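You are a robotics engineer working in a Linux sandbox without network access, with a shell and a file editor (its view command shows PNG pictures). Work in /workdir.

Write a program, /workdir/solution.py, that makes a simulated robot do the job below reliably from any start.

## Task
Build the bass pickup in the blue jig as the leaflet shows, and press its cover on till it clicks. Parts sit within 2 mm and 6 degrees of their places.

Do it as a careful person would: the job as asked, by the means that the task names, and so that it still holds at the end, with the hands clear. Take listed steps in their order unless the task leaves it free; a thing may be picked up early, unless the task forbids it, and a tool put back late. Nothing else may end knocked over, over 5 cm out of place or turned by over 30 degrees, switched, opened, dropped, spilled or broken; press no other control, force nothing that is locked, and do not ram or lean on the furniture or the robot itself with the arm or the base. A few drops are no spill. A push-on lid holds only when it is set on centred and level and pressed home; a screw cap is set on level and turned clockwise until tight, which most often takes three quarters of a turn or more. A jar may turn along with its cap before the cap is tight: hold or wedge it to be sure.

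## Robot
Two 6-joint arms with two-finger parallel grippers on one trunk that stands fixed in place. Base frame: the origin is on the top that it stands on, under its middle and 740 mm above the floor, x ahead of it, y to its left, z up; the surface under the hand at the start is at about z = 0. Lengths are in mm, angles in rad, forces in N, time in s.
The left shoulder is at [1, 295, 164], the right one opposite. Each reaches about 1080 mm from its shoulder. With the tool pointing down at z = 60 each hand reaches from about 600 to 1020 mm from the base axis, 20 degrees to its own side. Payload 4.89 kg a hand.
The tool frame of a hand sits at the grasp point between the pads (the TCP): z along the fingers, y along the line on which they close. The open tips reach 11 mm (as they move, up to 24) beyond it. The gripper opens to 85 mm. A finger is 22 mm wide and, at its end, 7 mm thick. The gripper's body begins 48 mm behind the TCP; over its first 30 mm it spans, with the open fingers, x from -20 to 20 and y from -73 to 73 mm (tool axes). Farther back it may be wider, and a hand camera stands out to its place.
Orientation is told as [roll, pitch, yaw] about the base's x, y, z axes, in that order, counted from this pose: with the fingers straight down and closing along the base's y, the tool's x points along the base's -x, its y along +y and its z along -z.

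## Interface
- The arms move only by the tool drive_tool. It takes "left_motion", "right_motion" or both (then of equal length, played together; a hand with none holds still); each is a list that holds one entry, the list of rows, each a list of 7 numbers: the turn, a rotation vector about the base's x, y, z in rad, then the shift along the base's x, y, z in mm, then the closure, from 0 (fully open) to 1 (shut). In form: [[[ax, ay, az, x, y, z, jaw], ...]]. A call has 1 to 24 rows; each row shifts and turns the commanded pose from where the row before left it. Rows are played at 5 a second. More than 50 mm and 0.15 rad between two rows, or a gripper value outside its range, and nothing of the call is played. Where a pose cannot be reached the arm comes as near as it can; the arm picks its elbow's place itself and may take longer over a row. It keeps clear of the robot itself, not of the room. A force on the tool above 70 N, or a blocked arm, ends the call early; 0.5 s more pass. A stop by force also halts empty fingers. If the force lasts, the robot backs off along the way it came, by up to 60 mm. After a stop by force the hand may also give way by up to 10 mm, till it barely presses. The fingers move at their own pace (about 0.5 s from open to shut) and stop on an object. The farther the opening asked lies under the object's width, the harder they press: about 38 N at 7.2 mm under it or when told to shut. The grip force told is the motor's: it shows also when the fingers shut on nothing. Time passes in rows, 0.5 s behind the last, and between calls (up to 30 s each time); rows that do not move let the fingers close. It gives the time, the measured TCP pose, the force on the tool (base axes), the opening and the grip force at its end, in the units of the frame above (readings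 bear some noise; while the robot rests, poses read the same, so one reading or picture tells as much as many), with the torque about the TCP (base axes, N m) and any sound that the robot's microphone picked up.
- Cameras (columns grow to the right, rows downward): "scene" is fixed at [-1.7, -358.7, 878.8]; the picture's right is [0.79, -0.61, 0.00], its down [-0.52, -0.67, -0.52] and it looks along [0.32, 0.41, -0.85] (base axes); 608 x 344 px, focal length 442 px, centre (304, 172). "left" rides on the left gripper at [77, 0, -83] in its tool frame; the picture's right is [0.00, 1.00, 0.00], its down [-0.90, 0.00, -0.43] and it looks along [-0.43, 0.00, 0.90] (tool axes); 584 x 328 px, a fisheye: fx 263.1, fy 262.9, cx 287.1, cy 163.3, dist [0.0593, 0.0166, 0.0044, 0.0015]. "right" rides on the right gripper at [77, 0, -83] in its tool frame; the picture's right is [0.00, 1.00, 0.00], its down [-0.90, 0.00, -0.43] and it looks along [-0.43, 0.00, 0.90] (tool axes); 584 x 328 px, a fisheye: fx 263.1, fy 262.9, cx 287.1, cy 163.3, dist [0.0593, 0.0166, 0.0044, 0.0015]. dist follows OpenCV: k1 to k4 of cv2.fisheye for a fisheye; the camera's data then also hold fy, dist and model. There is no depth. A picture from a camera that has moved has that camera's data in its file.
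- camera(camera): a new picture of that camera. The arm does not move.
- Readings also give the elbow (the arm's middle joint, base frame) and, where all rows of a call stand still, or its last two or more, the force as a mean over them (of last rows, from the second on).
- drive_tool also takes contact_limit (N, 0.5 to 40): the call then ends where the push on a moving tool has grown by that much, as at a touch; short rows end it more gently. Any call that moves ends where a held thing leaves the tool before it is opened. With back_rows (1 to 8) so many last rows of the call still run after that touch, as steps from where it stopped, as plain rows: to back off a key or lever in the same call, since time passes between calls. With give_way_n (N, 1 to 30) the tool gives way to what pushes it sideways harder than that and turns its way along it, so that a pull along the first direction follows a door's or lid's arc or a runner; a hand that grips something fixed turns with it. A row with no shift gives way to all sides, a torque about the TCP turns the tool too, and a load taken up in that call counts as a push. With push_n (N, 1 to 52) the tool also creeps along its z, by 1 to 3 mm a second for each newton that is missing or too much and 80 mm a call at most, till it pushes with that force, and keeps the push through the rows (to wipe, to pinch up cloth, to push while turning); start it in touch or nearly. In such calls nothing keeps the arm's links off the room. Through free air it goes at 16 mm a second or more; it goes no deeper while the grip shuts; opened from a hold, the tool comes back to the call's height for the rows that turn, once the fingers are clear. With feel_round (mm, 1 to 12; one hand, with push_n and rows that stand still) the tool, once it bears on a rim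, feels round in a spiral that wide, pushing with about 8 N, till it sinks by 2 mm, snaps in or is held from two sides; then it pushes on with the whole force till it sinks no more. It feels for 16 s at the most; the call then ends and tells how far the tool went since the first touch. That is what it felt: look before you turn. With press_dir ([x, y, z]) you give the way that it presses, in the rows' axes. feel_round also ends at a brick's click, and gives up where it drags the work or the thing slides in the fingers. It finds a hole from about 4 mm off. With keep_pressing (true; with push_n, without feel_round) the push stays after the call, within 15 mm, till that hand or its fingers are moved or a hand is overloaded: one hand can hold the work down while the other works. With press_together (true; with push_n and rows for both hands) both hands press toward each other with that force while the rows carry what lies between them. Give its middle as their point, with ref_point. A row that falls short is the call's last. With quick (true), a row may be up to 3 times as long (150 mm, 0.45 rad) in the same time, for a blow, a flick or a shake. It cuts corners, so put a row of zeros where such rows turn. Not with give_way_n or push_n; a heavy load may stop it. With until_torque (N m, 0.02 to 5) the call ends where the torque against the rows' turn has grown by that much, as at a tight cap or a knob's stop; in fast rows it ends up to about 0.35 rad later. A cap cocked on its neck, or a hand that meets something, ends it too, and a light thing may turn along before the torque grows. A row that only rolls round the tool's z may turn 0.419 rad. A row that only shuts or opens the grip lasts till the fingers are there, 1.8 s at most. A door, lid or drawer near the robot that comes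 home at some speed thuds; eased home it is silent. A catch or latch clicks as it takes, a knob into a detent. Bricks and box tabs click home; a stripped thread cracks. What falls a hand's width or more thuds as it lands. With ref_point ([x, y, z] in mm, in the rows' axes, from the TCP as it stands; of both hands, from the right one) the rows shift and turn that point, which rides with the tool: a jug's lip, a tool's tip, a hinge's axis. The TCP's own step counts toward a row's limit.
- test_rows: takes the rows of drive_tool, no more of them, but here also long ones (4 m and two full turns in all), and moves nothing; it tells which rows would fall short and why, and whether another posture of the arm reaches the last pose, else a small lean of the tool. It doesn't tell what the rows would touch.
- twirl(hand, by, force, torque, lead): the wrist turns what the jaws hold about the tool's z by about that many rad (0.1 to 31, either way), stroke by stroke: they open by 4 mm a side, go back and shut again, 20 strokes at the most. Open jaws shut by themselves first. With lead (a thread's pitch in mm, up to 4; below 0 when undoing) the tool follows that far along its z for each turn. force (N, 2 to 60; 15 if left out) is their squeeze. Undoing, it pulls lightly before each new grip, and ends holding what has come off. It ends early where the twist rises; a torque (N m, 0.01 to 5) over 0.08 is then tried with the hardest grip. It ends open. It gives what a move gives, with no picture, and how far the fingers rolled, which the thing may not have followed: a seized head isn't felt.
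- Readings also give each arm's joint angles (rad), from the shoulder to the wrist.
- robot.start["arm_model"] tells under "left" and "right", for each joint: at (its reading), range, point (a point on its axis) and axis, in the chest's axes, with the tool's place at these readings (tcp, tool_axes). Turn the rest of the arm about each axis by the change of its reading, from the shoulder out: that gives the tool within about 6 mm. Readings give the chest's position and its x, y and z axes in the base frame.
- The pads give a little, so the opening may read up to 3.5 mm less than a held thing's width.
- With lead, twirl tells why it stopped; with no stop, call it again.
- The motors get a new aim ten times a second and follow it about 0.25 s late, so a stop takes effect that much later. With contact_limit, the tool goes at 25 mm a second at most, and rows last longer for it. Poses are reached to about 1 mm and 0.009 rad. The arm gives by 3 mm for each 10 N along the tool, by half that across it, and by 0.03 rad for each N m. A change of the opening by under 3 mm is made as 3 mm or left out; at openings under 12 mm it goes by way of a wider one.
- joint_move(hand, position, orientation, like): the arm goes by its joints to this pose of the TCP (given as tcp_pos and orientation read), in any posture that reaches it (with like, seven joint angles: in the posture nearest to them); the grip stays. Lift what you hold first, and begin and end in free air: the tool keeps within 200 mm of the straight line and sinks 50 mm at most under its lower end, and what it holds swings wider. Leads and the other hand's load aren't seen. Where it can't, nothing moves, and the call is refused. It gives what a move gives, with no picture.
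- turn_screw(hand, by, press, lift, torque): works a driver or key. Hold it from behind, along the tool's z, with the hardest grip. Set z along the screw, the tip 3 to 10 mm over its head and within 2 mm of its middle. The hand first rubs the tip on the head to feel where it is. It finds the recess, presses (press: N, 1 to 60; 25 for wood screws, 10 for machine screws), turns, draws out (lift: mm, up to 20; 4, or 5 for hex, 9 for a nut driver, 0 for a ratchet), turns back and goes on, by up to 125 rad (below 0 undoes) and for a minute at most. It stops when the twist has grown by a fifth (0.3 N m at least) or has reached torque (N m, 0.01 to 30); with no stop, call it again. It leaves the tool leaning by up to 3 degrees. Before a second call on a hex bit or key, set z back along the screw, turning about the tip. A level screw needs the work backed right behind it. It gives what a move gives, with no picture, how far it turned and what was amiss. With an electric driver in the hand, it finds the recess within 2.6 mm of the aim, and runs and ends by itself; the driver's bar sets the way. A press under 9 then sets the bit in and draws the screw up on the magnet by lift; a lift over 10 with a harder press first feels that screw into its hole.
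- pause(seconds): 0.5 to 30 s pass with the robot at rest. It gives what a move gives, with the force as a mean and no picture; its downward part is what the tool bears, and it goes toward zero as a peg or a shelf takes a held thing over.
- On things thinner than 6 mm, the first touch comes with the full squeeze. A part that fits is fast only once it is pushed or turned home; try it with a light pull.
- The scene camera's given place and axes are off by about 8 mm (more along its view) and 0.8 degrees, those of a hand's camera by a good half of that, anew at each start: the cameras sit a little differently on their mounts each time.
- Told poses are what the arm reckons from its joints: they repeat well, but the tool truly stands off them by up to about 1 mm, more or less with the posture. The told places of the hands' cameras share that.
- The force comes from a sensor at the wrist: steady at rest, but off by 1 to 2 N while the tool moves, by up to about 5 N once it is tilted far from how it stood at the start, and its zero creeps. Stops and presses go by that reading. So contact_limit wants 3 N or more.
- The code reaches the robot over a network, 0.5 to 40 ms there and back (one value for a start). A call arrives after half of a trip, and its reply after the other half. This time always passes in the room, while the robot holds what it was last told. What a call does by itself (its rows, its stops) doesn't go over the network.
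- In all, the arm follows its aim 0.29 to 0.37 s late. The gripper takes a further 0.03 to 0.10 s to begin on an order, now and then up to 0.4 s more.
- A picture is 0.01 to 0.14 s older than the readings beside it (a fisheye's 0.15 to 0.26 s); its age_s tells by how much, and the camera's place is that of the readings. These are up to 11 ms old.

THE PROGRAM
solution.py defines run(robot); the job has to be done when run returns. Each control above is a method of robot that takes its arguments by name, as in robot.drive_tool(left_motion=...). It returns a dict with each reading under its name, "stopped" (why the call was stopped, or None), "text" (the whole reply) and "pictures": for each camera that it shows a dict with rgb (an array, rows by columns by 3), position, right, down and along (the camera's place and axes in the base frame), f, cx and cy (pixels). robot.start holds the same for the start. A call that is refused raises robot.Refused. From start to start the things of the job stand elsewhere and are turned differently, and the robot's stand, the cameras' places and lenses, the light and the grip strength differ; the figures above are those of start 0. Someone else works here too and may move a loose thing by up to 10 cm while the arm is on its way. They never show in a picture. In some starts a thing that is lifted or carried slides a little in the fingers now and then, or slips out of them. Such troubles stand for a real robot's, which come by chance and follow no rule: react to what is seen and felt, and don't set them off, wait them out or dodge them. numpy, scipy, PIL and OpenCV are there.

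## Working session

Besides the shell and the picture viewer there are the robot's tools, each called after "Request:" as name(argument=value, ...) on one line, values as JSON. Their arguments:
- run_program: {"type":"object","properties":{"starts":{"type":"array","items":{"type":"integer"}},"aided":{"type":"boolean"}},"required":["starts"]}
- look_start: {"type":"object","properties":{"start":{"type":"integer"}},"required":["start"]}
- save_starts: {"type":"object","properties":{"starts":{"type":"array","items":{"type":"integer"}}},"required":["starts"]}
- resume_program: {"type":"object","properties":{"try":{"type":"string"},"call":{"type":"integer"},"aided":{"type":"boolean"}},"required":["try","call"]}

Start 0 reads:
time: 0.0
left_tcp_pos: [367.7, 126.2, 349.6]
left_orientation: [0.003, -0.002, -0.007]
left_contact_force: [0.0, 0.0, 0.0]
left_torque: [0.0, 0.0, 0.0]
left_width: 85.1
left_finger_force: 0.1
left_joint angles: [0.445, -0.209, 0.0, 1.749, 1.541, 1.576, 0.438]
left_elbow: [-23.1, 452.1, 580.1]
right_tcp_pos: [424.1, -213.4, 300.3]
right_orientation: [0.0, 0.0, 0.0]
right_contact_force: [0.0, 0.0, 0.0]
right_torque: [0.0, 0.0, 0.0]
right_width: 85.1
right_finger_force: 0.0
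right_joint angles: [0.19, -0.222, 0.0, 1.885, 1.663, 1.571, 0.19]
right_elbow: [-32.9, -430.9, 579.0]
chest position: [-0.0, -0.0, 164.0]
chest axes: [[1.0, 0.0, 0.0], [0.0, 1.0, 0.0], [0.0, 0.0, 1.0]]
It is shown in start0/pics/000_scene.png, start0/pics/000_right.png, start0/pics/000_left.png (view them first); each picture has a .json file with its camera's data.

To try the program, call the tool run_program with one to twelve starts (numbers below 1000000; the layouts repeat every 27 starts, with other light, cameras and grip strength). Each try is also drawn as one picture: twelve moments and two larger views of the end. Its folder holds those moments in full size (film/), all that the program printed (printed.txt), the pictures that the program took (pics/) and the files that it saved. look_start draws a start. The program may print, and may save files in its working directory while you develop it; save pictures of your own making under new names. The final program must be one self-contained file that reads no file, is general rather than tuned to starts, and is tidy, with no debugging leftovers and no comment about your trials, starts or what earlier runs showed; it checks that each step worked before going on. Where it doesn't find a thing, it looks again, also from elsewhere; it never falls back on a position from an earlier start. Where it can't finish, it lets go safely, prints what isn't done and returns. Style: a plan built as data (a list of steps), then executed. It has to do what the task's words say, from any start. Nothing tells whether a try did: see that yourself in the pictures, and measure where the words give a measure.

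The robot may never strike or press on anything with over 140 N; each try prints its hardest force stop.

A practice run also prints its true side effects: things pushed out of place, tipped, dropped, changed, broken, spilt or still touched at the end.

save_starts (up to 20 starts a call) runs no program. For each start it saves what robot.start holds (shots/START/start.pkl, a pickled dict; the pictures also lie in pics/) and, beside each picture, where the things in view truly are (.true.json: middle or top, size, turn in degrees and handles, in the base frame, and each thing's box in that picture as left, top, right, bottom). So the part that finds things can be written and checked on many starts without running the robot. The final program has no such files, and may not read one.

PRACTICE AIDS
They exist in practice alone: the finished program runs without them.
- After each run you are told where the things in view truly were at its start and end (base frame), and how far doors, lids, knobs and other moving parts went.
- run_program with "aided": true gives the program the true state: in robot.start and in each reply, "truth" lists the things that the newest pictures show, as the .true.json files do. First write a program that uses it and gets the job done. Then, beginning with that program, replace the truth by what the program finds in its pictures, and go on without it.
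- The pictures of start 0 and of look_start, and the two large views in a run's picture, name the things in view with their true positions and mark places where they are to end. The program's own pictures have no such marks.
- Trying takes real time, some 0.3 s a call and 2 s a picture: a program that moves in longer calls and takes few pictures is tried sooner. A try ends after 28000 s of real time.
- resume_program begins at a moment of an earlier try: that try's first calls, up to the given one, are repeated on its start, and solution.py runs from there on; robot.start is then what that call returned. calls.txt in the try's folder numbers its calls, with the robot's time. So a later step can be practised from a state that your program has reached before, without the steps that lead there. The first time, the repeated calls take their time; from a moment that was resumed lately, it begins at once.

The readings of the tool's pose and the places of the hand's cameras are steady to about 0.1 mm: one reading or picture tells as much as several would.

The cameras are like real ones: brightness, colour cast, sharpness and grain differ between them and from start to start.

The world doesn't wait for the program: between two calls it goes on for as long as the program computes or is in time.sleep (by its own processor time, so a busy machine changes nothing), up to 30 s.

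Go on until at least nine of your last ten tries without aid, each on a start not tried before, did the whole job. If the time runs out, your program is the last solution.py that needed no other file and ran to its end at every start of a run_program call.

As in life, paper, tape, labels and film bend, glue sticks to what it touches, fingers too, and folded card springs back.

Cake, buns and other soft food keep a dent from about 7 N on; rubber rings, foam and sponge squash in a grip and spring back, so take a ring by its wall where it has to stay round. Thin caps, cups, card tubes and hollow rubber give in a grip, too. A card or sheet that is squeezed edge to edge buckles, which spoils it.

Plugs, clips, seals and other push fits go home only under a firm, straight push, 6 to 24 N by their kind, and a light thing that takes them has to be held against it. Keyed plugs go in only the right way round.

```bash
cd /workdir; ls -laR . | head -50; cat start0/pics/*.json; nproc; free -g
```

```text
.:
total 16
drwxr-xr-x  4 agent agent 4096 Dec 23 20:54 .
drwxr-xr-x 22 root  root  4096 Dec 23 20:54 ..
drwxr-xr-x  2 agent agent 4096 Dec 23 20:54 pics
drwxr-xr-x  3 agent agent 4096 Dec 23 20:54 start0

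./pics:
total 8
drwxr-xr-x 2 agent agent 4096 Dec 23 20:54 .
drwxr-xr-x 4 agent agent 4096 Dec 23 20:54 ..

./start0:
total 12
drwxr-xr-x 3 agent agent 4096 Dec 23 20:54 .
drwxr-xr-x 4 agent agent 4096 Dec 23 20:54 ..
drwxr-xr-x 2 agent agent 4096 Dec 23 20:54 pics

./start0/pics:
total 968
drwxr-xr-x 2 agent agent   4096 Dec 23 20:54 .
drwxr-xr-x 3 agent agent   4096 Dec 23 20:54 ..
-rw-r--r-- 1 agent agent    267 Jan  1  1970 000_left.json
-rw-r--r-- 1 agent agent 312701 Jan  1  1970 000_left.png
-rw-r--r-- 1 agent agent    267 Jan  1  1970 000_right.json
-rw-r--r-- 1 agent agent 263892 Jan  1  1970 000_right.png
-rw-r--r-- 1 agent agent    195 Jan  1  1970 000_scene.json
-rw-r--r-- 1 agent agent 388407 Jan  1  1970 000_scene.png
{"position": [291.0, 126.7, 432.4], "right": [0.0056, 1.0, 0.0056], "down": [0.9013, -0.0075, 0.4331], "along": [0.4331, 0.0026, -0.9014], "f": 263.1, "cx": 287.1, "cy": 163.3, "fy": 262.9, "dist": [0.0593, 0.0166, 0.0044, 0.0015], "model": "fisheye", "age_s": 0.212}{"position": [347.3, -213.3, 384.0], "right": [-0.0005, 1.0, 0.0013], "down": [0.902, -0.0001, 0.4318], "along": [0.4318, 0.0014, -0.902], "f": 263.1, "cx": 287.1, "cy": 163.3, "fy": 262.9, "dist": [0.0593, 0.0166, 0.0044, 0.0015], "model": "fisheye", "age_s": 0.184}{"position": [-1.7, -358.7, 878.8], "right": [0.7902, -0.6129, 0.0], "down": [-0.5225, -0.6738, -0.5225], "along": [0.3202, 0.4129, -0.8526], "f": 441.7, "cx": 304.0, "cy": 172.0, "age_s": 0.069}2
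               total        used        free      shared  buff/cache   available
Mem:               3           0           3           0           0           3
Swap:              0           0           0
```

View /workdir/start0/pics/000_scene.png

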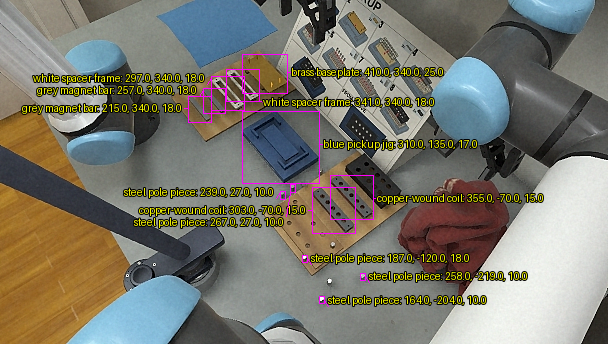

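View /workdir/start0/pics/000_right.png

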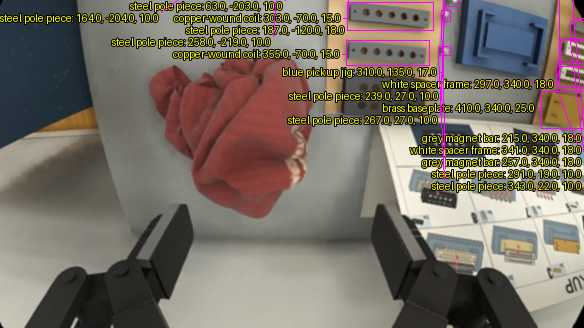

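View /workdir/start0/pics/000_left.png

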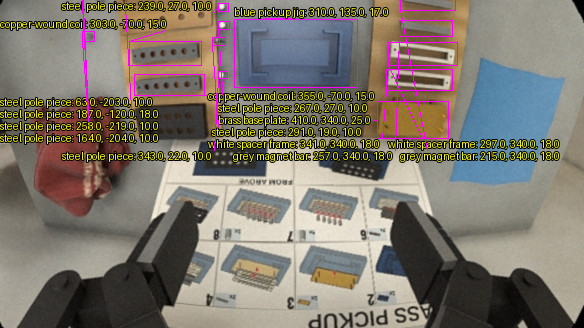

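Request:
save_starts(starts=[0,1,2,3,4,5,6,7,8,9,10,11,12,13,14,15,16,17,18,19])

```text
shots/0: start.pkl, pics/000_scene.true.json, pics/000_right.true.json, pics/000_left.true.json
shots/1: start.pkl, pics/000_scene.true.json, pics/000_right.true.json, pics/000_left.true.json
shots/2: start.pkl, pics/000_scene.true.json, pics/000_right.true.json, pics/000_left.true.json
shots/3: start.pkl, pics/000_scene.true.json, pics/000_right.true.json, pics/000_left.true.json
shots/4: start.pkl, pics/000_scene.true.json, pics/000_right.true.json, pics/000_left.true.json
shots/5: start.pkl, pics/000_scene.true.json, pics/000_right.true.json, pics/000_left.true.json
shots/6: start.pkl, pics/000_scene.true.json, pics/000_right.true.json, pics/000_left.true.json
shots/7: start.pkl, pics/000_scene.true.json, pics/000_right.true.json, pics/000_left.true.json
shots/8: start.pkl, pics/000_scene.true.json, pics/000_right.true.json, pics/000_left.true.json
shots/9: start.pkl, pics/000_scene.true.json, pics/000_right.true.json, pics/000_left.true.json
shots/10: start.pkl, pics/000_scene.true.json, pics/000_right.true.json, pics/000_left.true.json
shots/11: start.pkl, pics/000_scene.true.json, pics/000_right.true.json, pics/000_left.true.json
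shots/12: start.pkl, pics/000_scene.true.json, pics/000_right.true.json, pics/000_left.true.json
shots/13: start.pkl, pics/000_scene.true.json, pics/000_right.true.json, pics/000_left.true.json
shots/14: start.pkl, pics/000_scene.true.json, pics/000_right.true.json, pics/000_left.true.json
shots/15: start.pkl, pics/000_scene.true.json, pics/000_right.true.json, pics/000_left.true.json
shots/16: start.pkl, pics/000_scene.true.json, pics/000_right.true.json, pics/000_left.true.json
shots/17: start.pkl, pics/000_scene.true.json, pics/000_right.true.json, pics/000_left.true.json
shots/18: start.pkl, pics/000_scene.true.json, pics/000_right.true.json, pics/000_left.true.json
shots/19: start.pkl, pics/000_scene.true.json, pics/000_right.true.json, pics/000_left.true.json
```

Request:
save_starts(starts=[20,21,22,23,24,25,26])

```text
shots/20: start.pkl, pics/000_scene.true.json, pics/000_right.true.json, pics/000_left.true.json
shots/21: start.pkl, pics/000_scene.true.json, pics/000_right.true.json, pics/000_left.true.json
shots/22: start.pkl, pics/000_scene.true.json, pics/000_right.true.json, pics/000_left.true.json
shots/23: start.pkl, pics/000_scene.true.json, pics/000_right.true.json, pics/000_left.true.json
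shots/24: start.pkl, pics/000_scene.true.json, pics/000_right.true.json, pics/000_left.true.json
shots/25: start.pkl, pics/000_scene.true.json, pics/000_right.true.json, pics/000_left.true.json
shots/26: start.pkl, pics/000_scene.true.json, pics/000_right.true.json, pics/000_left.true.json
```

```bash
cd /workdir; ls shots/0 shots/0/pics; cat shots/0/pics/000_scene.true.json; echo; python3 -c "
import pickle
d=pickle.load(open('shots/0/start.pkl','rb'))
for k,v in d.items():
    if k=='pictures':
        for c,p in v.items(): print(c,{a:(b if a!='rgb' else b.shape) for a,b in p.items()})
    else: print(k,':',v)
"; python3 -c "import cv2,scipy,numpy,sys;print(cv2.__version__,scipy.__version__,numpy.__version__,sys.version)"; pip list 2>/dev/null
```

```text
shots/0:
pics
start.pkl

shots/0/pics:
000_left.json
000_left.png
000_left.true.json
000_right.json
000_right.png
000_right.true.json
000_scene.json
000_scene.png
000_scene.true.json
{"time_s": 0.0, "things": [{"name": "blue pickup jig", "centre": [310.0, 135.0, 17.0], "size": [170.0, 100.0, 34.0], "yaw": -90.0, "tilt": 0, "foot_top_z": [0.0, 34.0], "box": [242, 111, 319, 183]}, {"name": "brass baseplate", "centre": [410.0, 340.0, 25.0], "size": [124.0, 58.0, 20.0], "yaw": -90.0, "tilt": 0, "foot_top_z": [15.0, 36.0], "box": [242, 54, 287, 93]}, {"name": "white spacer frame", "centre": [297.0, 340.0, 18.0], "size": [114.0, 24.0, 6.0], "yaw": -90.0, "tilt": 0, "foot_top_z": [15.0, 21.0], "box": [211, 76, 244, 110]}, {"name": "grey magnet bar", "centre": [215.0, 340.0, 18.0], "size": [88.0, 12.0, 6.0], "yaw": -90.0, "tilt": 0, "foot_top_z": [15.0, 21.0], "box": [188, 96, 211, 122]}, {"name": "copper-wound coil", "centre": [303.0, -70.0, 15.0], "size": [114.0, 24.0, 13.0], "yaw": -90.0, "tilt": 0, "foot_top_z": [8.0, 21.0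], "box": [312, 187, 355, 233]}, {"name": "white spacer frame", "centre": [341.0, 340.0, 18.0], "size": [114.0, 24.0, 6.0], "yaw": -90.0, "tilt": 0, "foot_top_z": [15.0, 21.0], "box": [226, 69, 259, 101]}, {"name": "grey magnet bar", "centre": [257.0, 340.0, 18.0], "size": [88.0, 12.0, 6.0], "yaw": -90.0, "tilt": 0, "foot_top_z": [15.0, 21.0], "box": [203, 88, 225, 113]}, {"name": "copper-wound coil", "centre": [355.0, -70.0, 15.0], "size": [114.0, 24.0, 13.0], "yaw": -90.0, "tilt": 0, "foot_top_z": [8.0, 21.0], "box": [330, 175, 373, 219]}, {"name": "steel pole piece", "centre": [239.0, 27.0, 10.0], "size": [10.0, 10.0, 19.0], "yaw": 98.0, "tilt": 0, "foot_top_z": [0.0, 19.0], "box": [280, 191, 285, 199]}, {"name": "steel pole piece", "centre": [267.0, 27.0, 10.0], "size": [10.0, 10.0, 19.0], "yaw": 48.0, "tilt": 0, "foot_top_z": [0.0, 19.0], "box": [290, 184, 295, 192]}, {"name": "steel pole piece", "centre": [63.0, -203.0, 10.0], "size": [10.0, 10.0, 19.0], "yaw": -16.0, "tilt": 0, "foot_top_z": [0.0, 19.0]}, {"name": "steel pole piece", "centre": [187.0, -120.0, 18.0], "size": [10.0, 10.0, 19.0], "yaw": -76.0, "tilt": 0, "foot_top_z": [8.0, 27.0], "box": [302, 255, 307, 262]}, {"name": "steel pole piece", "centre": [258.0, -219.0, 10.0], "size": [10.0, 10.0, 19.0], "yaw": 32.0, "tilt": 0, "foot_top_z": [0.0, 19.0], "box": [360, 273, 365, 280]}, {"name": "steel pole piece", "centre": [291.0, 19.0, 10.0], "size": [10.0, 10.0, 19.0], "yaw": 91.0, "tilt": 31, "foot_top_z": [-1.0, 21.0]}, {"name": "steel pole piece", "centre": [343.0, 22.0, 10.0], "size": [10.0, 10.0, 19.0], "yaw": -42.0, "tilt": 0, "foot_top_z": [0.0, 19.0]}, {"name": "steel pole piece", "centre": [164.0, -204.0, 10.0], "size": [10.0, 10.0, 19.0], "yaw": 15.0, "tilt": 0, "foot_top_z": [0.0, 19.0], "box":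 [319, 296, 324, 303]}]}
stopped : None
text : time: 0.0
left_tcp_pos: [367.7, 126.2, 349.6]
left_orientation: [0.003, -0.002, -0.007]
left_contact_force: [0.0, 0.0, 0.0]
left_torque: [0.0, 0.0, 0.0]
left_width: 85.1
left_finger_force: 0.1
left_joint angles: [0.445, -0.209, 0.0, 1.749, 1.541, 1.576, 0.438]
left_elbow: [-23.1, 452.1, 580.1]
right_tcp_pos: [424.1, -213.4, 300.3]
right_orientation: [0.0, 0.0, 0.0]
right_contact_force: [0.0, 0.0, 0.0]
right_torque: [0.0, 0.0, 0.0]
right_width: 85.1
right_finger_force: 0.0
right_joint angles: [0.19, -0.222, 0.0, 1.885, 1.663, 1.571, 0.19]
right_elbow: [-32.9, -430.9, 579.0]
chest position: [-0.0, -0.0, 164.0]
chest axes: [[1.0, 0.0, 0.0], [0.0, 1.0, 0.0], [0.0, 0.0, 1.0]]
time : 0.0
left_tcp_pos : [367.7, 126.2, 349.6]
left_orientation : [0.003, -0.002, -0.007]
left_contact_force : [0.0, 0.0, 0.0]
left_torque : [0.0, 0.0, 0.0]
left_width : 85.1
left_finger_force : 0.1
left_joint angles : [0.445, -0.209, 0.0, 1.749, 1.541, 1.576, 0.438]
left_elbow : [-23.1, 452.1, 580.1]
right_tcp_pos : [424.1, -213.4, 300.3]
right_orientation : [0.0, 0.0, 0.0]
right_contact_force : [0.0, 0.0, 0.0]
right_torque : [0.0, 0.0, 0.0]
right_width : 85.1
right_finger_force : 0.0
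right_joint angles : [0.19, -0.222, 0.0, 1.885, 1.663, 1.571, 0.19]
right_elbow : [-32.9, -430.9, 579.0]
chest position : [-0.0, -0.0, 164.0]
chest axes : [[1.0, 0.0, 0.0], [0.0, 1.0, 0.0], [0.0, 0.0, 1.0]]
scene {'position': array([  -1.7, -358.7,  878.8]), 'right': array([ 0.7902, -0.6129,  0.    ]), 'down': array([-0.5225, -0.6738, -0.5225]), 'along': array([ 0.3202,  0.4129, -0.8526]), 'f': 441.7, 'cx': 304.0, 'cy': 172.0, 'age_s': 0.069, 'rgb': (344, 608, 3)}
right {'position': array([ 347.3, -213.3,  384. ]), 'right': array([-5.0e-04,  1.0e+00,  1.3e-03]), 'down': array([ 9.020e-01, -1.000e-04,  4.318e-01]), 'along': array([ 0.4318,  0.0014, -0.902 ]), 'f': 263.1, 'cx': 287.1, 'cy': 163.3, 'fy': 262.9, 'dist': array([0.0593, 0.0166, 0.0044, 0.0015]), 'model': 'fisheye', 'age_s': 0.184, 'rgb': (328, 584, 3)}
left {'position': array([291. , 126.7, 432.4]), 'right': array([0.0056, 1.    , 0.0056]), 'down': array([ 0.9013, -0.0075,  0.4331]), 'along': array([ 0.4331,  0.0026, -0.9014]), 'f': 263.1, 'cx': 287.1, 'cy': 163.3, 'fy': 262.9, 'dist': array([0.0593, 0.0166, 0.0044, 0.0015]), 'model': 'fisheye', 'age_s': 0.212, 'rgb': (328, 584, 3)}
arm_model : {'left': {'at': [0.44436, -0.20874, 0.0, 1.74934, 1.54043, 1.57516, 0.43825], 'range': [[-2.96706, 2.96706], [-1.65806, 1.95477], [0.0, 0.0], [0.03491, 2.86234], [-1.15192, 4.76475], [-2.96706, 2.96706], [-3.05433, 3.05433]], 'point': [[60.0, 420.0, 0.0], [0.7, 295.4, 0.0], [0.7, 295.4, 0.0], [-22.5, 451.5, 415.8], [331.3, 283.1, 427.7], [276.7, 168.4, 427.7], [367.1, 125.9, 327.6]], 'axis': [[0.0, 0.0, -1.0], [0.4299, 0.9029, 0.0], [0.0, 0.0, 0.0], [0.4299, 0.9029, 0.0], [-0.4299, -0.9029, 0.0], [0.9029, -0.4299, -0.0002], [-0.0017, -0.0041, 1.0]], 'slides': [False, False, False, False, False, False, False], 'tcp': [367.4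, 126.4, 185.6], 'tool_axes': [[-1.0, 0.0062, -0.0017], [0.0061, 1.0, 0.0041], [0.0017, 0.0041, -1.0]]}, 'right': {'at': [0.19042, -0.22201, 0.0, 1.88565, 1.66382, 1.5708, 0.18989], 'range': [[-2.96706, 2.96706], [-1.65806, 1.95477], [0.0, 0.0], [0.03491, 2.86234], [-1.15192, 4.76475], [-2.96706, 2.96706], [-3.05433, 3.05433]], 'point': [[60.0, -420.0, 0.0], [33.9, -284.5, 0.0], [33.9, -284.5, 0.0], [-33.2, -430.8, 414.6], [350.0, -357.0, 378.3], [326.0, -232.3, 378.3], [424.2, -213.4, 278.3]], 'axis': [[0.0, 0.0, 1.0], [-0.1892, 0.9819, 0.0], [0.0, 0.0, 0.0], [-0.1892, 0.9819, 0.0], [0.1892, -0.9819, 0.0], [-0.9819, -0.1892, -0.0003], [0.0003, 0.0, -1.0]], 'slides': [False, False, False, False, False, False, False], 'tcp': [424.3, -213.4, 136.2], 'tool_axes': [[-1.0, -0.0004, -0.0003], [-0.0004, 1.0, 0.0], [0.0003, 0.0, -1.0]]}}
4.12.0 1.16.1 2.3.5 3.13.15 (main, Aug  5 2026, 12:25:43) [GCC 15.3.0]
```

```bash
cd /workdir; mkdir -p v; python3 -c "
from PIL import Image
for c in ['scene','left','right']:
    im=Image.open(f'shots/0/pics/000_{c}.png'); im.resize((im.width*3,im.height*3),Image.LANCZOS).save(f'v/{c}.png')
"
```

```text
(no output)
```

View /workdir/v/scene.png

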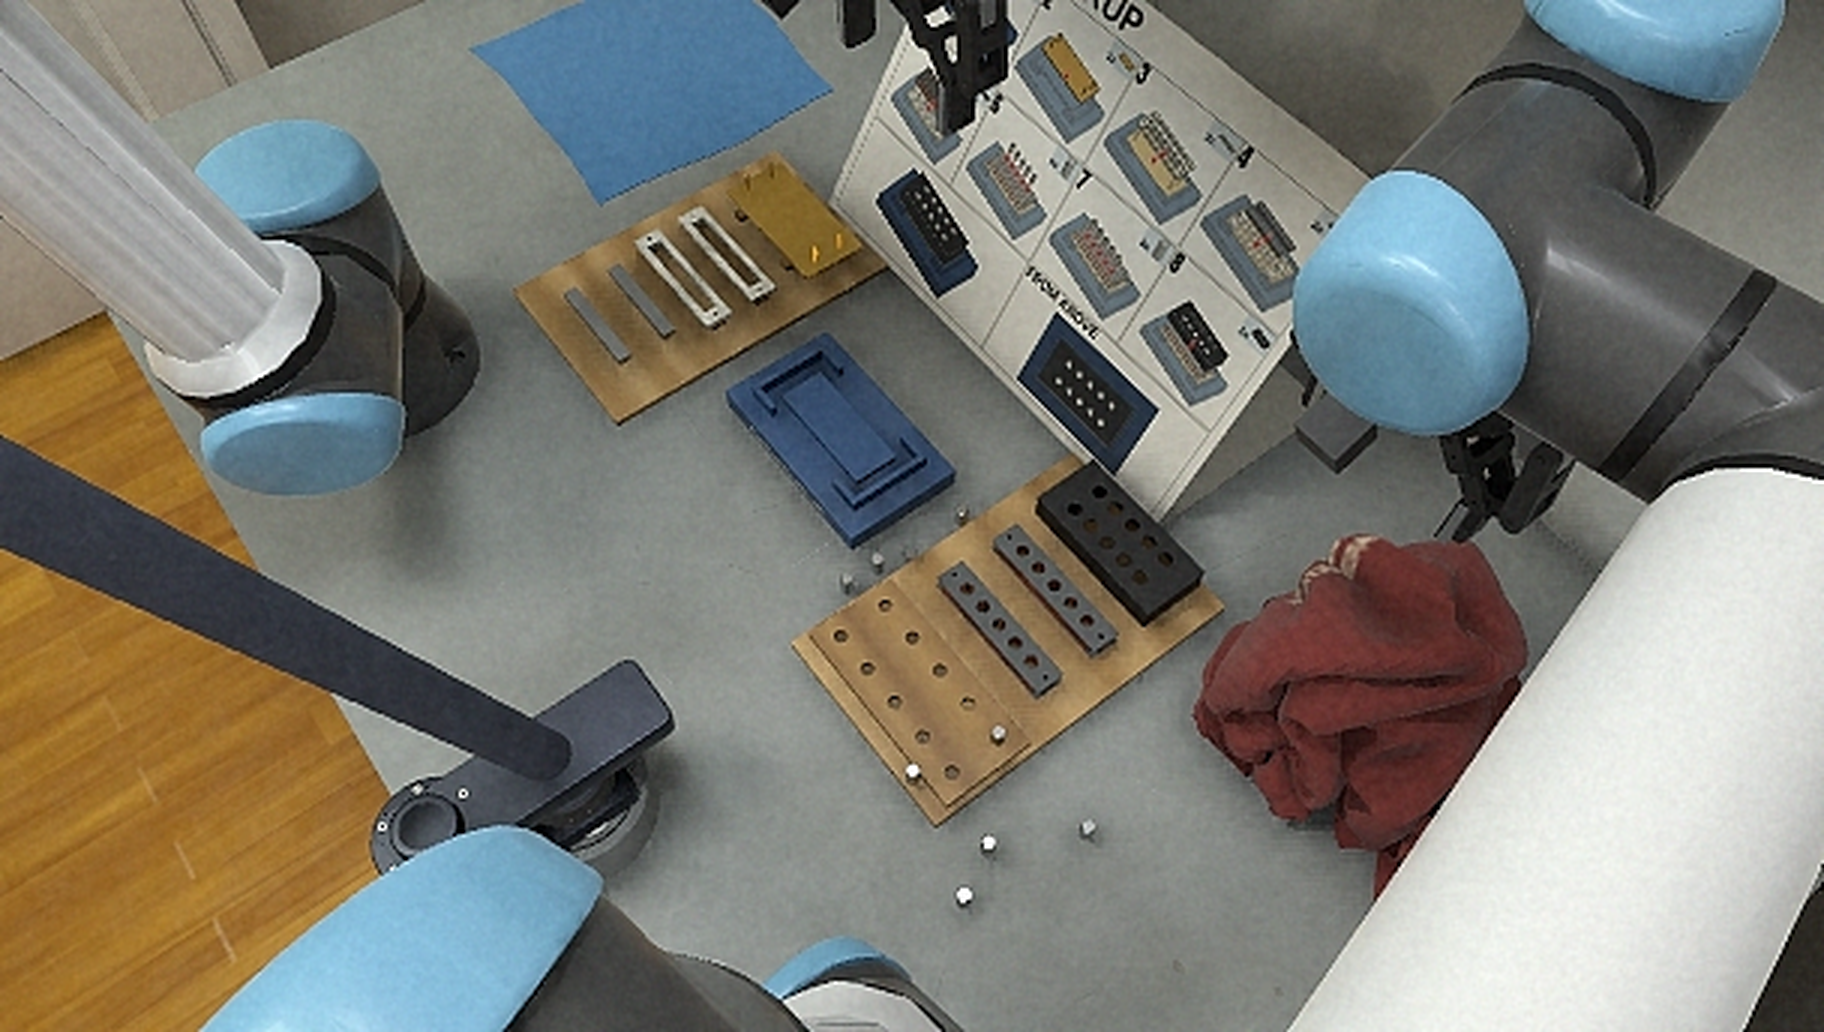

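View /workdir/v/left.png

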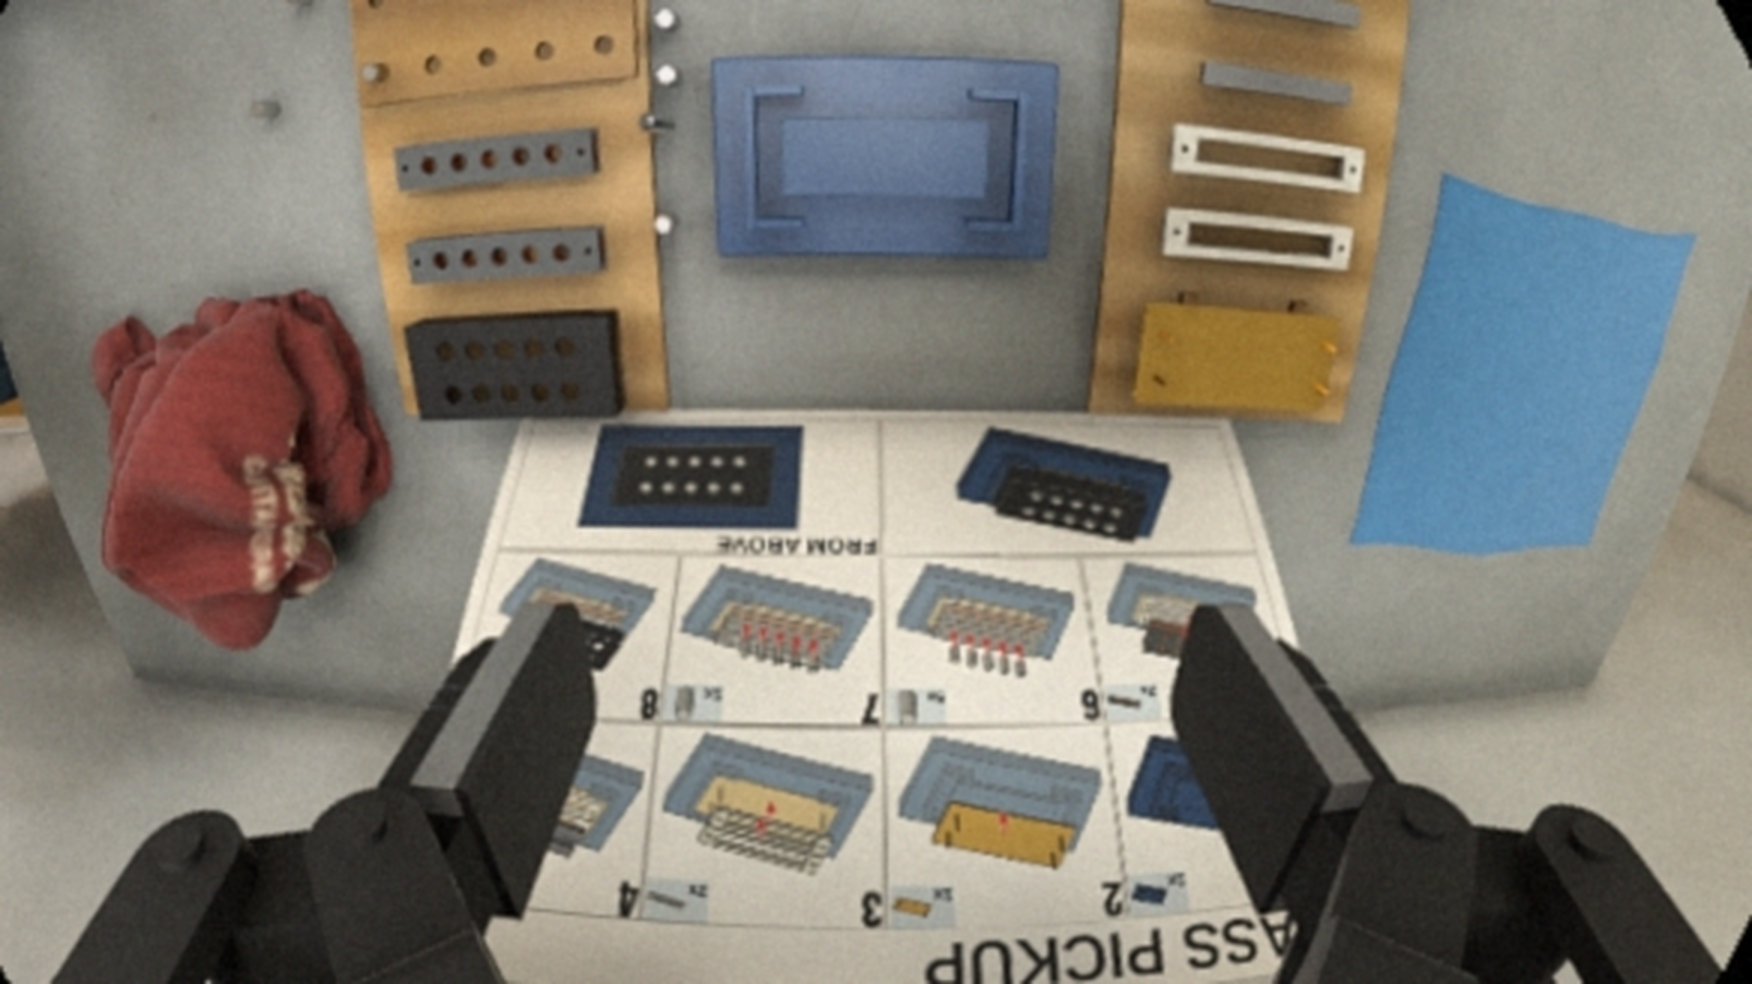

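```bash
cd /workdir; cat > dump.py <<'E'
import json,glob,pickle
for s in range(27):
    seen={}
    for c in ['scene','left','right']:
        for t in json.load(open(f'shots/{s}/pics/000_{c}.true.json'))['things']:
            seen[(t['name'],tuple(t['centre']))]=t
    d=pickle.load(open(f'shots/{s}/start.pkl','rb'))
    print('---',s,d['left_tcp_pos'],d['right_tcp_pos'],d['chest position'],d['pictures']['scene']['position'])
    for k in sorted(seen):
        t=seen[k]
        print('   ',t['name'][:14],t['centre'],t['size'] if 'pole' not in t['name'] else '',t['yaw'],t['tilt'],t['foot_top_z'])
E
python3 dump.py | head -150
python3 -c "
from PIL import Image
for k in range(3):
    M=Image.new('RGB',(608*3,344*3))
    for i in range(9):
        M.paste(Image.open(f'shots/{k*9+i}/pics/000_scene.png'),(608*(i%3),344*(i//3)))
    M.save(f'v/m{k}.png')
"
```

```text
--- 0 [367.7, 126.2, 349.6] [424.1, -213.4, 300.3] [-0.0, -0.0, 164.0] [  -1.7 -358.7  878.8]
    blue pickup ji [310.0, 135.0, 17.0] [170.0, 100.0, 34.0] -90.0 0 [0.0, 34.0]
    brass baseplat [410.0, 340.0, 25.0] [124.0, 58.0, 20.0] -90.0 0 [15.0, 36.0]
    copper-wound c [303.0, -70.0, 15.0] [114.0, 24.0, 13.0] -90.0 0 [8.0, 21.0]
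    copper-wound c [355.0, -70.0, 15.0] [114.0, 24.0, 13.0] -90.0 0 [8.0, 21.0]
    grey magnet ba [215.0, 340.0, 18.0] [88.0, 12.0, 6.0] -90.0 0 [15.0, 21.0]
    grey magnet ba [257.0, 340.0, 18.0] [88.0, 12.0, 6.0] -90.0 0 [15.0, 21.0]
    steel pole pie [63.0, -203.0, 10.0]  -16.0 0 [0.0, 19.0]
    steel pole pie [164.0, -204.0, 10.0]  15.0 0 [0.0, 19.0]
    steel pole pie [187.0, -120.0, 18.0]  -76.0 0 [8.0, 27.0]
    steel pole pie [239.0, 27.0, 10.0]  98.0 0 [0.0, 19.0]
    steel pole pie [258.0, -219.0, 10.0]  32.0 0 [0.0, 19.0]
    steel pole pie [267.0, 27.0, 10.0]  48.0 0 [0.0, 19.0]
    steel pole pie [291.0, 19.0, 10.0]  91.0 31 [-1.0, 21.0]
    steel pole pie [343.0, 22.0, 10.0]  -42.0 0 [0.0, 19.0]
    white spacer f [297.0, 340.0, 18.0] [114.0, 24.0, 6.0] -90.0 0 [15.0, 21.0]
    white spacer f [341.0, 340.0, 18.0] [114.0, 24.0, 6.0] -90.0 0 [15.0, 21.0]
--- 1 [386.5, 39.8, 316.6] [559.6, -381.0, 276.2] [0.0, -0.1, 164.0] [-118.   608.7  636.6]
    blue pickup ji [337.0, 112.0, 17.0] [170.0, 100.0, 34.0] -14.0 0 [0.0, 34.0]
    brass baseplat [460.0, 290.0, 25.0] [124.0, 58.0, 20.0] -90.0 0 [15.0, 36.0]
    copper-wound c [353.0, -120.0, 15.0] [114.0, 24.0, 13.0] -90.0 0 [8.0, 21.0]
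    copper-wound c [405.0, -120.0, 15.0] [114.0, 24.0, 13.0] -90.0 0 [8.0, 21.0]
    grey magnet ba [265.0, 290.0, 18.0] [88.0, 12.0, 6.0] -90.0 0 [15.0, 21.0]
    grey magnet ba [307.0, 290.0, 18.0] [88.0, 12.0, 6.0] -90.0 0 [15.0, 21.0]
    steel pole pie [196.0, -264.0, 10.0]  98.0 0 [0.0, 19.0]
    steel pole pie [218.0, -86.0, 10.0]  -38.0 0 [0.0, 19.0]
    steel pole pie [221.0, -143.0, 10.0]  85.0 0 [0.0, 19.0]
    steel pole pie [322.0, -133.0, 18.0]  -166.0 0 [8.0, 27.0]
    steel pole pie [332.0, -222.0, 5.0]  2.0 90 [-2.0, 11.0]
    steel pole pie [361.0, -199.0, 18.0]  7.0 0 [8.0, 27.0]
    steel pole pie [375.0, -43.0, 18.0]  152.0 0 [8.0, 27.0]
    steel pole pie [446.0, -23.0, 10.0]  -148.0 0 [0.0, 19.0]
    white spacer f [347.0, 290.0, 18.0] [114.0, 24.0, 6.0] -90.0 0 [15.0, 21.0]
    white spacer f [391.0, 290.0, 18.0] [114.0, 24.0, 6.0] -90.0 0 [15.0, 21.0]
--- 2 [371.8, 111.7, 339.9] [361.5, -141.4, 315.1] [-0.0, -0.1, 164.1] [  40.5  176.3 1044.2]
    blue pickup ji [310.0, 135.0, 17.0] [170.0, 100.0, 34.0] -90.0 0 [0.0, 34.0]
    brass baseplat [410.0, 340.0, 25.0] [124.0, 58.0, 20.0] -90.0 0 [15.0, 36.0]
    copper-wound c [303.0, -70.0, 15.0] [114.0, 24.0, 13.0] -90.0 0 [8.0, 21.0]
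    copper-wound c [355.0, -70.0, 15.0] [114.0, 24.0, 13.0] -90.0 0 [8.0, 21.0]
    grey magnet ba [215.0, 340.0, 18.0] [88.0, 12.0, 6.0] -90.0 0 [15.0, 21.0]
    grey magnet ba [257.0, 340.0, 18.0] [88.0, 12.0, 6.0] -90.0 0 [15.0, 21.0]
    steel pole pie [92.0, -181.0, 10.0]  61.0 0 [0.0, 19.0]
    steel pole pie [165.0, -38.0, 10.0]  100.0 0 [0.0, 19.0]
    steel pole pie [196.0, 21.0, 10.0]  -125.0 0 [0.0, 19.0]
    steel pole pie [243.0, -162.0, 10.0]  50.0 0 [0.0, 19.0]
    steel pole pie [250.0, -70.0, 18.0]  -38.0 0 [8.0, 27.0]
    steel pole pie [262.0, -218.0, 10.0]  -55.0 0 [0.0, 19.0]
    steel pole pie [399.0, -150.0, 18.0]  174.0 0 [8.0, 27.0]
    steel pole pie [399.0, 28.0, 10.0]  -139.0 0 [0.0, 19.0]
    white spacer f [297.0, 340.0, 18.0] [114.0, 24.0, 6.0] -90.0 0 [15.0, 21.0]
    white spacer f [341.0, 340.0, 18.0] [114.0, 24.0, 6.0] -90.0 0 [15.0, 21.0]
--- 3 [525.7, 195.9, 251.5] [411.0, -237.9, 314.9] [-0.1, -0.0, 164.0] [ -30.1 -338.3  851.8]
    blue pickup ji [359.0, 138.0, 17.0] [170.0, 100.0, 34.0] 177.0 0 [0.0, 34.0]
    brass baseplat [460.0, 290.0, 25.0] [124.0, 58.0, 20.0] -90.0 0 [15.0, 36.0]
    copper-wound c [353.0, -120.0, 15.0] [114.0, 24.0, 13.0] -90.0 0 [8.0, 21.0]
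    copper-wound c [405.0, -120.0, 15.0] [114.0, 24.0, 13.0] -90.0 0 [8.0, 21.0]
    grey magnet ba [265.0, 290.0, 18.0] [88.0, 12.0, 6.0] -90.0 0 [15.0, 21.0]
    grey magnet ba [307.0, 290.0, 18.0] [88.0, 12.0, 6.0] -90.0 0 [15.0, 21.0]
    steel pole pie [219.0, -130.0, 10.0]  3.0 0 [0.0, 19.0]
    steel pole pie [230.0, -156.0, 18.0]  83.0 0 [8.0, 27.0]
    steel pole pie [233.0, -195.0, 18.0]  -71.0 0 [8.0, 27.0]
    steel pole pie [275.0, -219.0, 10.0]  97.0 0 [0.0, 19.0]
    steel pole pie [281.0, -23.0, 10.0]  -56.0 0 [0.0, 19.0]
    steel pole pie [327.0, -30.0, 9.0]  -105.0 47 [-1.0, 20.0]
    steel pole pie [373.0, -24.0, 10.0]  -129.0 0 [0.0, 19.0]
    steel pole pie [432.0, -22.0, 10.0]  -64.0 0 [0.0, 19.0]
    white spacer f [347.0, 290.0, 18.0] [114.0, 24.0, 6.0] -90.0 0 [15.0, 21.0]
    white spacer f [391.0, 290.0, 18.0] [114.0, 24.0, 6.0] -90.0 0 [15.0, 21.0]
--- 4 [383.5, -59.2, 339.2] [515.2, -590.1, 259.5] [-0.0, 0.2, 163.9] [-56.2 577.7 501.9]
    blue pickup ji [326.0, -35.0, 17.0] [170.0, 100.0, 34.0] -165.0 0 [0.0, 34.0]
    brass baseplat [460.0, 140.0, 25.0] [124.0, 58.0, 20.0] -90.0 0 [15.0, 36.0]
    copper-wound c [353.0, -270.0, 15.0] [114.0, 24.0, 13.0] -90.0 0 [8.0, 21.0]
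    copper-wound c [405.0, -270.0, 15.0] [114.0, 24.0, 13.0] -90.0 0 [8.0, 21.0]
    grey magnet ba [265.0, 140.0, 18.0] [88.0, 12.0, 6.0] -90.0 0 [15.0, 21.0]
    grey magnet ba [307.0, 140.0, 18.0] [88.0, 12.0, 6.0] -90.0 0 [15.0, 21.0]
    steel pole pie [173.0, -412.0, 10.0]  136.0 0 [0.0, 19.0]
    steel pole pie [201.0, -347.0, 10.0]  -125.0 0 [0.0, 19.0]
    steel pole pie [262.0, -169.0, 5.0]  180.0 90 [-1.0, 10.0]
    steel pole pie [293.0, -171.0, 10.0]  36.0 0 [0.0, 19.0]
    steel pole pie [295.0, -412.0, 10.0]  153.0 0 [0.0, 19.0]
    steel pole pie [331.0, -399.0, 10.0]  41.0 0 [0.0, 19.0]
    steel pole pie [354.0, -354.0, 18.0]  -69.0 0 [8.0, 27.0]
    steel pole pie [388.0, -369.0, 10.0]  -90.0 0 [0.0, 19.0]
    white spacer f [347.0, 140.0, 18.0] [114.0, 24.0, 6.0] -90.0 0 [15.0, 21.0]
    white spacer f [391.0, 140.0, 18.0] [114.0, 24.0, 6.0] -90.0 0 [15.0, 21.0]
--- 5 [474.5, 15.1, 297.7] [580.1, -536.6, 331.0] [-0.1, -0.3, 164.0] [-82.  745.5 576.1]
    blue pickup ji [314.0, 52.0, 17.0] [170.0, 100.0, 34.0] 174.0 0 [0.0, 34.0]
    brass baseplat [460.0, 290.0, 25.0] [124.0, 58.0, 20.0] -90.0 0 [15.0, 36.0]
    copper-wound c [353.0, -120.0, 15.0] [114.0, 24.0, 13.0] -90.0 0 [8.0, 21.0]
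    copper-wound c [405.0, -120.0, 15.0] [114.0, 24.0, 13.0] -90.0 0 [8.0, 21.0]
    grey magnet ba [265.0, 290.0, 18.0] [88.0, 12.0, 6.0] -90.0 0 [15.0, 21.0]
    grey magnet ba [307.0, 290.0, 18.0] [88.0, 12.0, 6.0] -90.0 0 [15.0, 21.0]
    steel pole pie [199.0, -119.0, 10.0]  -55.0 0 [0.0, 19.0]
    steel pole pie [200.0, -202.0, 10.0]  -12.0 0 [0.0, 19.0]
    steel pole pie [235.0, -241.0, 10.0]  -160.0 0 [0.0, 19.0]
    steel pole pie [279.0, -244.0, 10.0]  -14.0 0 [0.0, 19.0]
    steel pole pie [351.0, -42.0, 18.0]  84.0 0 [8.0, 27.0]
    steel pole pie [375.0, -219.0, 10.0]  -78.0 0 [0.0, 19.0]
    steel pole pie [485.0, -203.0, 18.0]  113.0 0 [8.0, 27.0]
    steel pole pie [514.0, -205.0, 10.0]  169.0 0 [0.0, 19.0]
    white spacer f [347.0, 290.0, 18.0] [114.0, 24.0, 6.0] -90.0 0 [15.0, 21.0]
    white spacer f [391.0, 290.0, 18.0] [114.0, 24.0, 6.0] -90.0 0 [15.0, 21.0]
--- 6 [470.1, 67.7, 290.5] [392.0, -268.6, 339.4] [0.2, -0.1, 164.0] [  19.6 -185.9 1033.8]
    blue pickup ji [251.0, 157.0, 17.0] [170.0, 100.0, 34.0] 169.0 0 [0.0, 34.0]
    brass baseplat [410.0, 340.0, 25.0] [124.0, 58.0, 20.0] -90.0 0 [15.0, 36.0]
    copper-wound c [303.0, -70.0, 15.0] [114.0, 24.0, 13.0] -90.0 0 [8.0, 21.0]
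    copper-wound c [355.0, -70.0, 15.0] [114.0, 24.0, 13.0] -90.0 0 [8.0, 21.0]
    grey magnet ba [215.0, 340.0, 18.0] [88.0, 12.0, 6.0] -90.0 0 [15.0, 21.0]
    grey magnet ba [257.0, 340.0, 18.0] [88.0, 12.0, 6.0] -90.0 0 [15.0, 21.0]
    steel pole pie [118.0, -201.0, 10.0]  171.0 0 [0.0, 19.0]
    steel pole pie [170.0, -142.0, 10.0]  66.0 0 [0.0, 19.0]
    steel pole pie [170.0, -77.0, 10.0]  -9.0 0 [0.0, 19.0]
    steel pole pie [183.0, -194.0, 10.0]  -167.0 0 [0.0, 19.0]
    steel pole pie [183.0, -18.0, 18.0]  131.0 0 [8.0, 27.0]
    steel pole pie [293.0, -168.0, 10.0]  119.0 0 [0.0, 19.0]
    steel pole pie [348.0, -152.0, 18.0]  -21.0 0 [8.0, 27.0]
    steel pole pie [352.0, 27.0, 10.0]  -13.0 0 [0.0, 19.0]
    white spacer f [297.0, 340.0, 18.0] [114.0, 24.0, 6.0] -90.0 0 [15.0, 21.0]
    white spacer f [341.0, 340.0, 18.0] [114.0, 24.0, 6.0] -90.0 0 [15.0, 21.0]
--- 7 [475.4, -1.5, 273.8] [388.5, -459.0, 347.3] [0.1, 0.1, 164.0] [ -81.  -839.7  665.1]
    blue pickup ji [385.0, -155.0, 17.0] [170.0, 100.0, 34.0] -146.0 0 [0.0, 34.0]
    brass baseplat [460.0, 40.0, 25.0] [124.0, 58.0, 20.0] -90.0 0 [15.0, 36.0]
    copper-wound c [353.0, -370.0, 15.0] [114.0, 24.0, 13.0] -90.0 0 [8.0, 21.0]
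    copper-wound c [405.0, -370.0, 15.0] [114.0, 24.0, 13.0] -90.0 0 [8.0, 21.0]
    grey magnet ba [265.0, 40.0, 18.0] [88.0, 12.0, 6.0] -90.0 0 [15.0, 21.0]
    grey magnet ba [307.0, 40.0, 18.0] [88.0, 12.0, 6.0] -90.0 0 [15.0, 21.0]
    steel pole pie [222.0, -410.0, 9.0]  168.0 56 [-1.0, 19.0]
    steel pole pie [234.0, -435.0, 18.0]  15.0 0 [8.0, 27.0]
    steel pole pie [268.0, -276.0, 10.0]  -128.0 0 [0.0, 19.0]
    steel pole pie [280.0, -500.0, 10.0]  166.0 0 [0.0, 19.0]
    steel pole pie [314.0, -277.0, 10.0]  118.0 0 [0.0, 19.0]
    steel pole pie [317.0, -468.0, 10.0]  -168.0 0 [0.0, 19.0]
    steel pole pie [322.0, -357.0, 18.0]  -84.0 0 [8.0, 27.0]
    steel pole pie [426.0, -468.0, 5.0]  1.0 90 [-1.0, 10.0]
    white spacer f [347.0, 40.0, 18.0] [114.0, 24.0, 6.0] -90.0 0 [15.0, 21.0]
    white spacer f [391.0, 40.0, 18.0] [114.0, 24.0, 6.0] -90.0 0 [15.0, 21.0]
--- 8 [473.6, -34.4, 266.8] [301.5, -774.6, 337.3] [0.3, 0.0, 163.9] [ 69.5 606.8 428.7]
    blue pickup ji [303.0, -104.0, 17.0] [170.0, 100.0, 34.0] 107.0 0 [0.0, 34.0]
    brass baseplat [460.0, 90.0, 25.0] [124.0, 58.0, 20.0] -90.0 0 [15.0, 36.0]
    copper-wound c [353.0, -320.0, 15.0] [114.0, 24.0, 13.0] -90.0 0 [8.0, 21.0]
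    copper-wound c [405.0, -320.0, 15.0] [114.0, 24.0, 13.0] -90.0 0 [8.0, 21.0]
    grey magnet ba [265.0, 90.0, 18.0] [88.0, 12.0, 6.0] -90.0 0 [15.0, 21.0]
    grey magnet ba [307.0, 90.0, 18.0] [88.0, 12.0, 6.0] -90.0 0 [15.0, 21.0]
    steel pole pie [202.0, -318.0, 10.0]  144.0 0 [0.0, 19.0]
    steel pole pie [207.0, -357.0, 10.0]  -38.0 0 [0.0, 19.0]
    steel pole pie [241.0, -221.0, 10.0]  3.0 0 [0.0, 19.0]
    steel pole pie [253.0, -428.0, 10.0]  24.0 0 [0.0, 19.0]
    steel pole pie [300.0, -256.0, 18.0]  -180.0 0 [8.0, 27.0]
    steel pole pie [313.0, -463.0, 10.0]  164.0 0 [0.0, 19.0]
    steel pole pie [338.0, -224.0, 5.0]  -1.0 90 [-2.0, 11.0]Traceback (most recent call last):
  File "/workdir/dump.py", line 11, in <module>
    print('   ',t['name'][:14],t['centre'],t['size'] if 'pole' not in t['name'] else '',t['yaw'],t['tilt'],t['foot_top_z'])
    ~~~~~^^^^^^^^^^^^^^^^^^^^^^^^^^^^^^^^^^^^^^^^^^^^^^^^^^^^^^^^^^^^^^^^^^^^^^^^^^^^^^^^^^^^^^^^^^^^^^^^^^^^^^^^^^^^^^^^^^
BrokenPipeError: [Errno 32] Broken pipe
```

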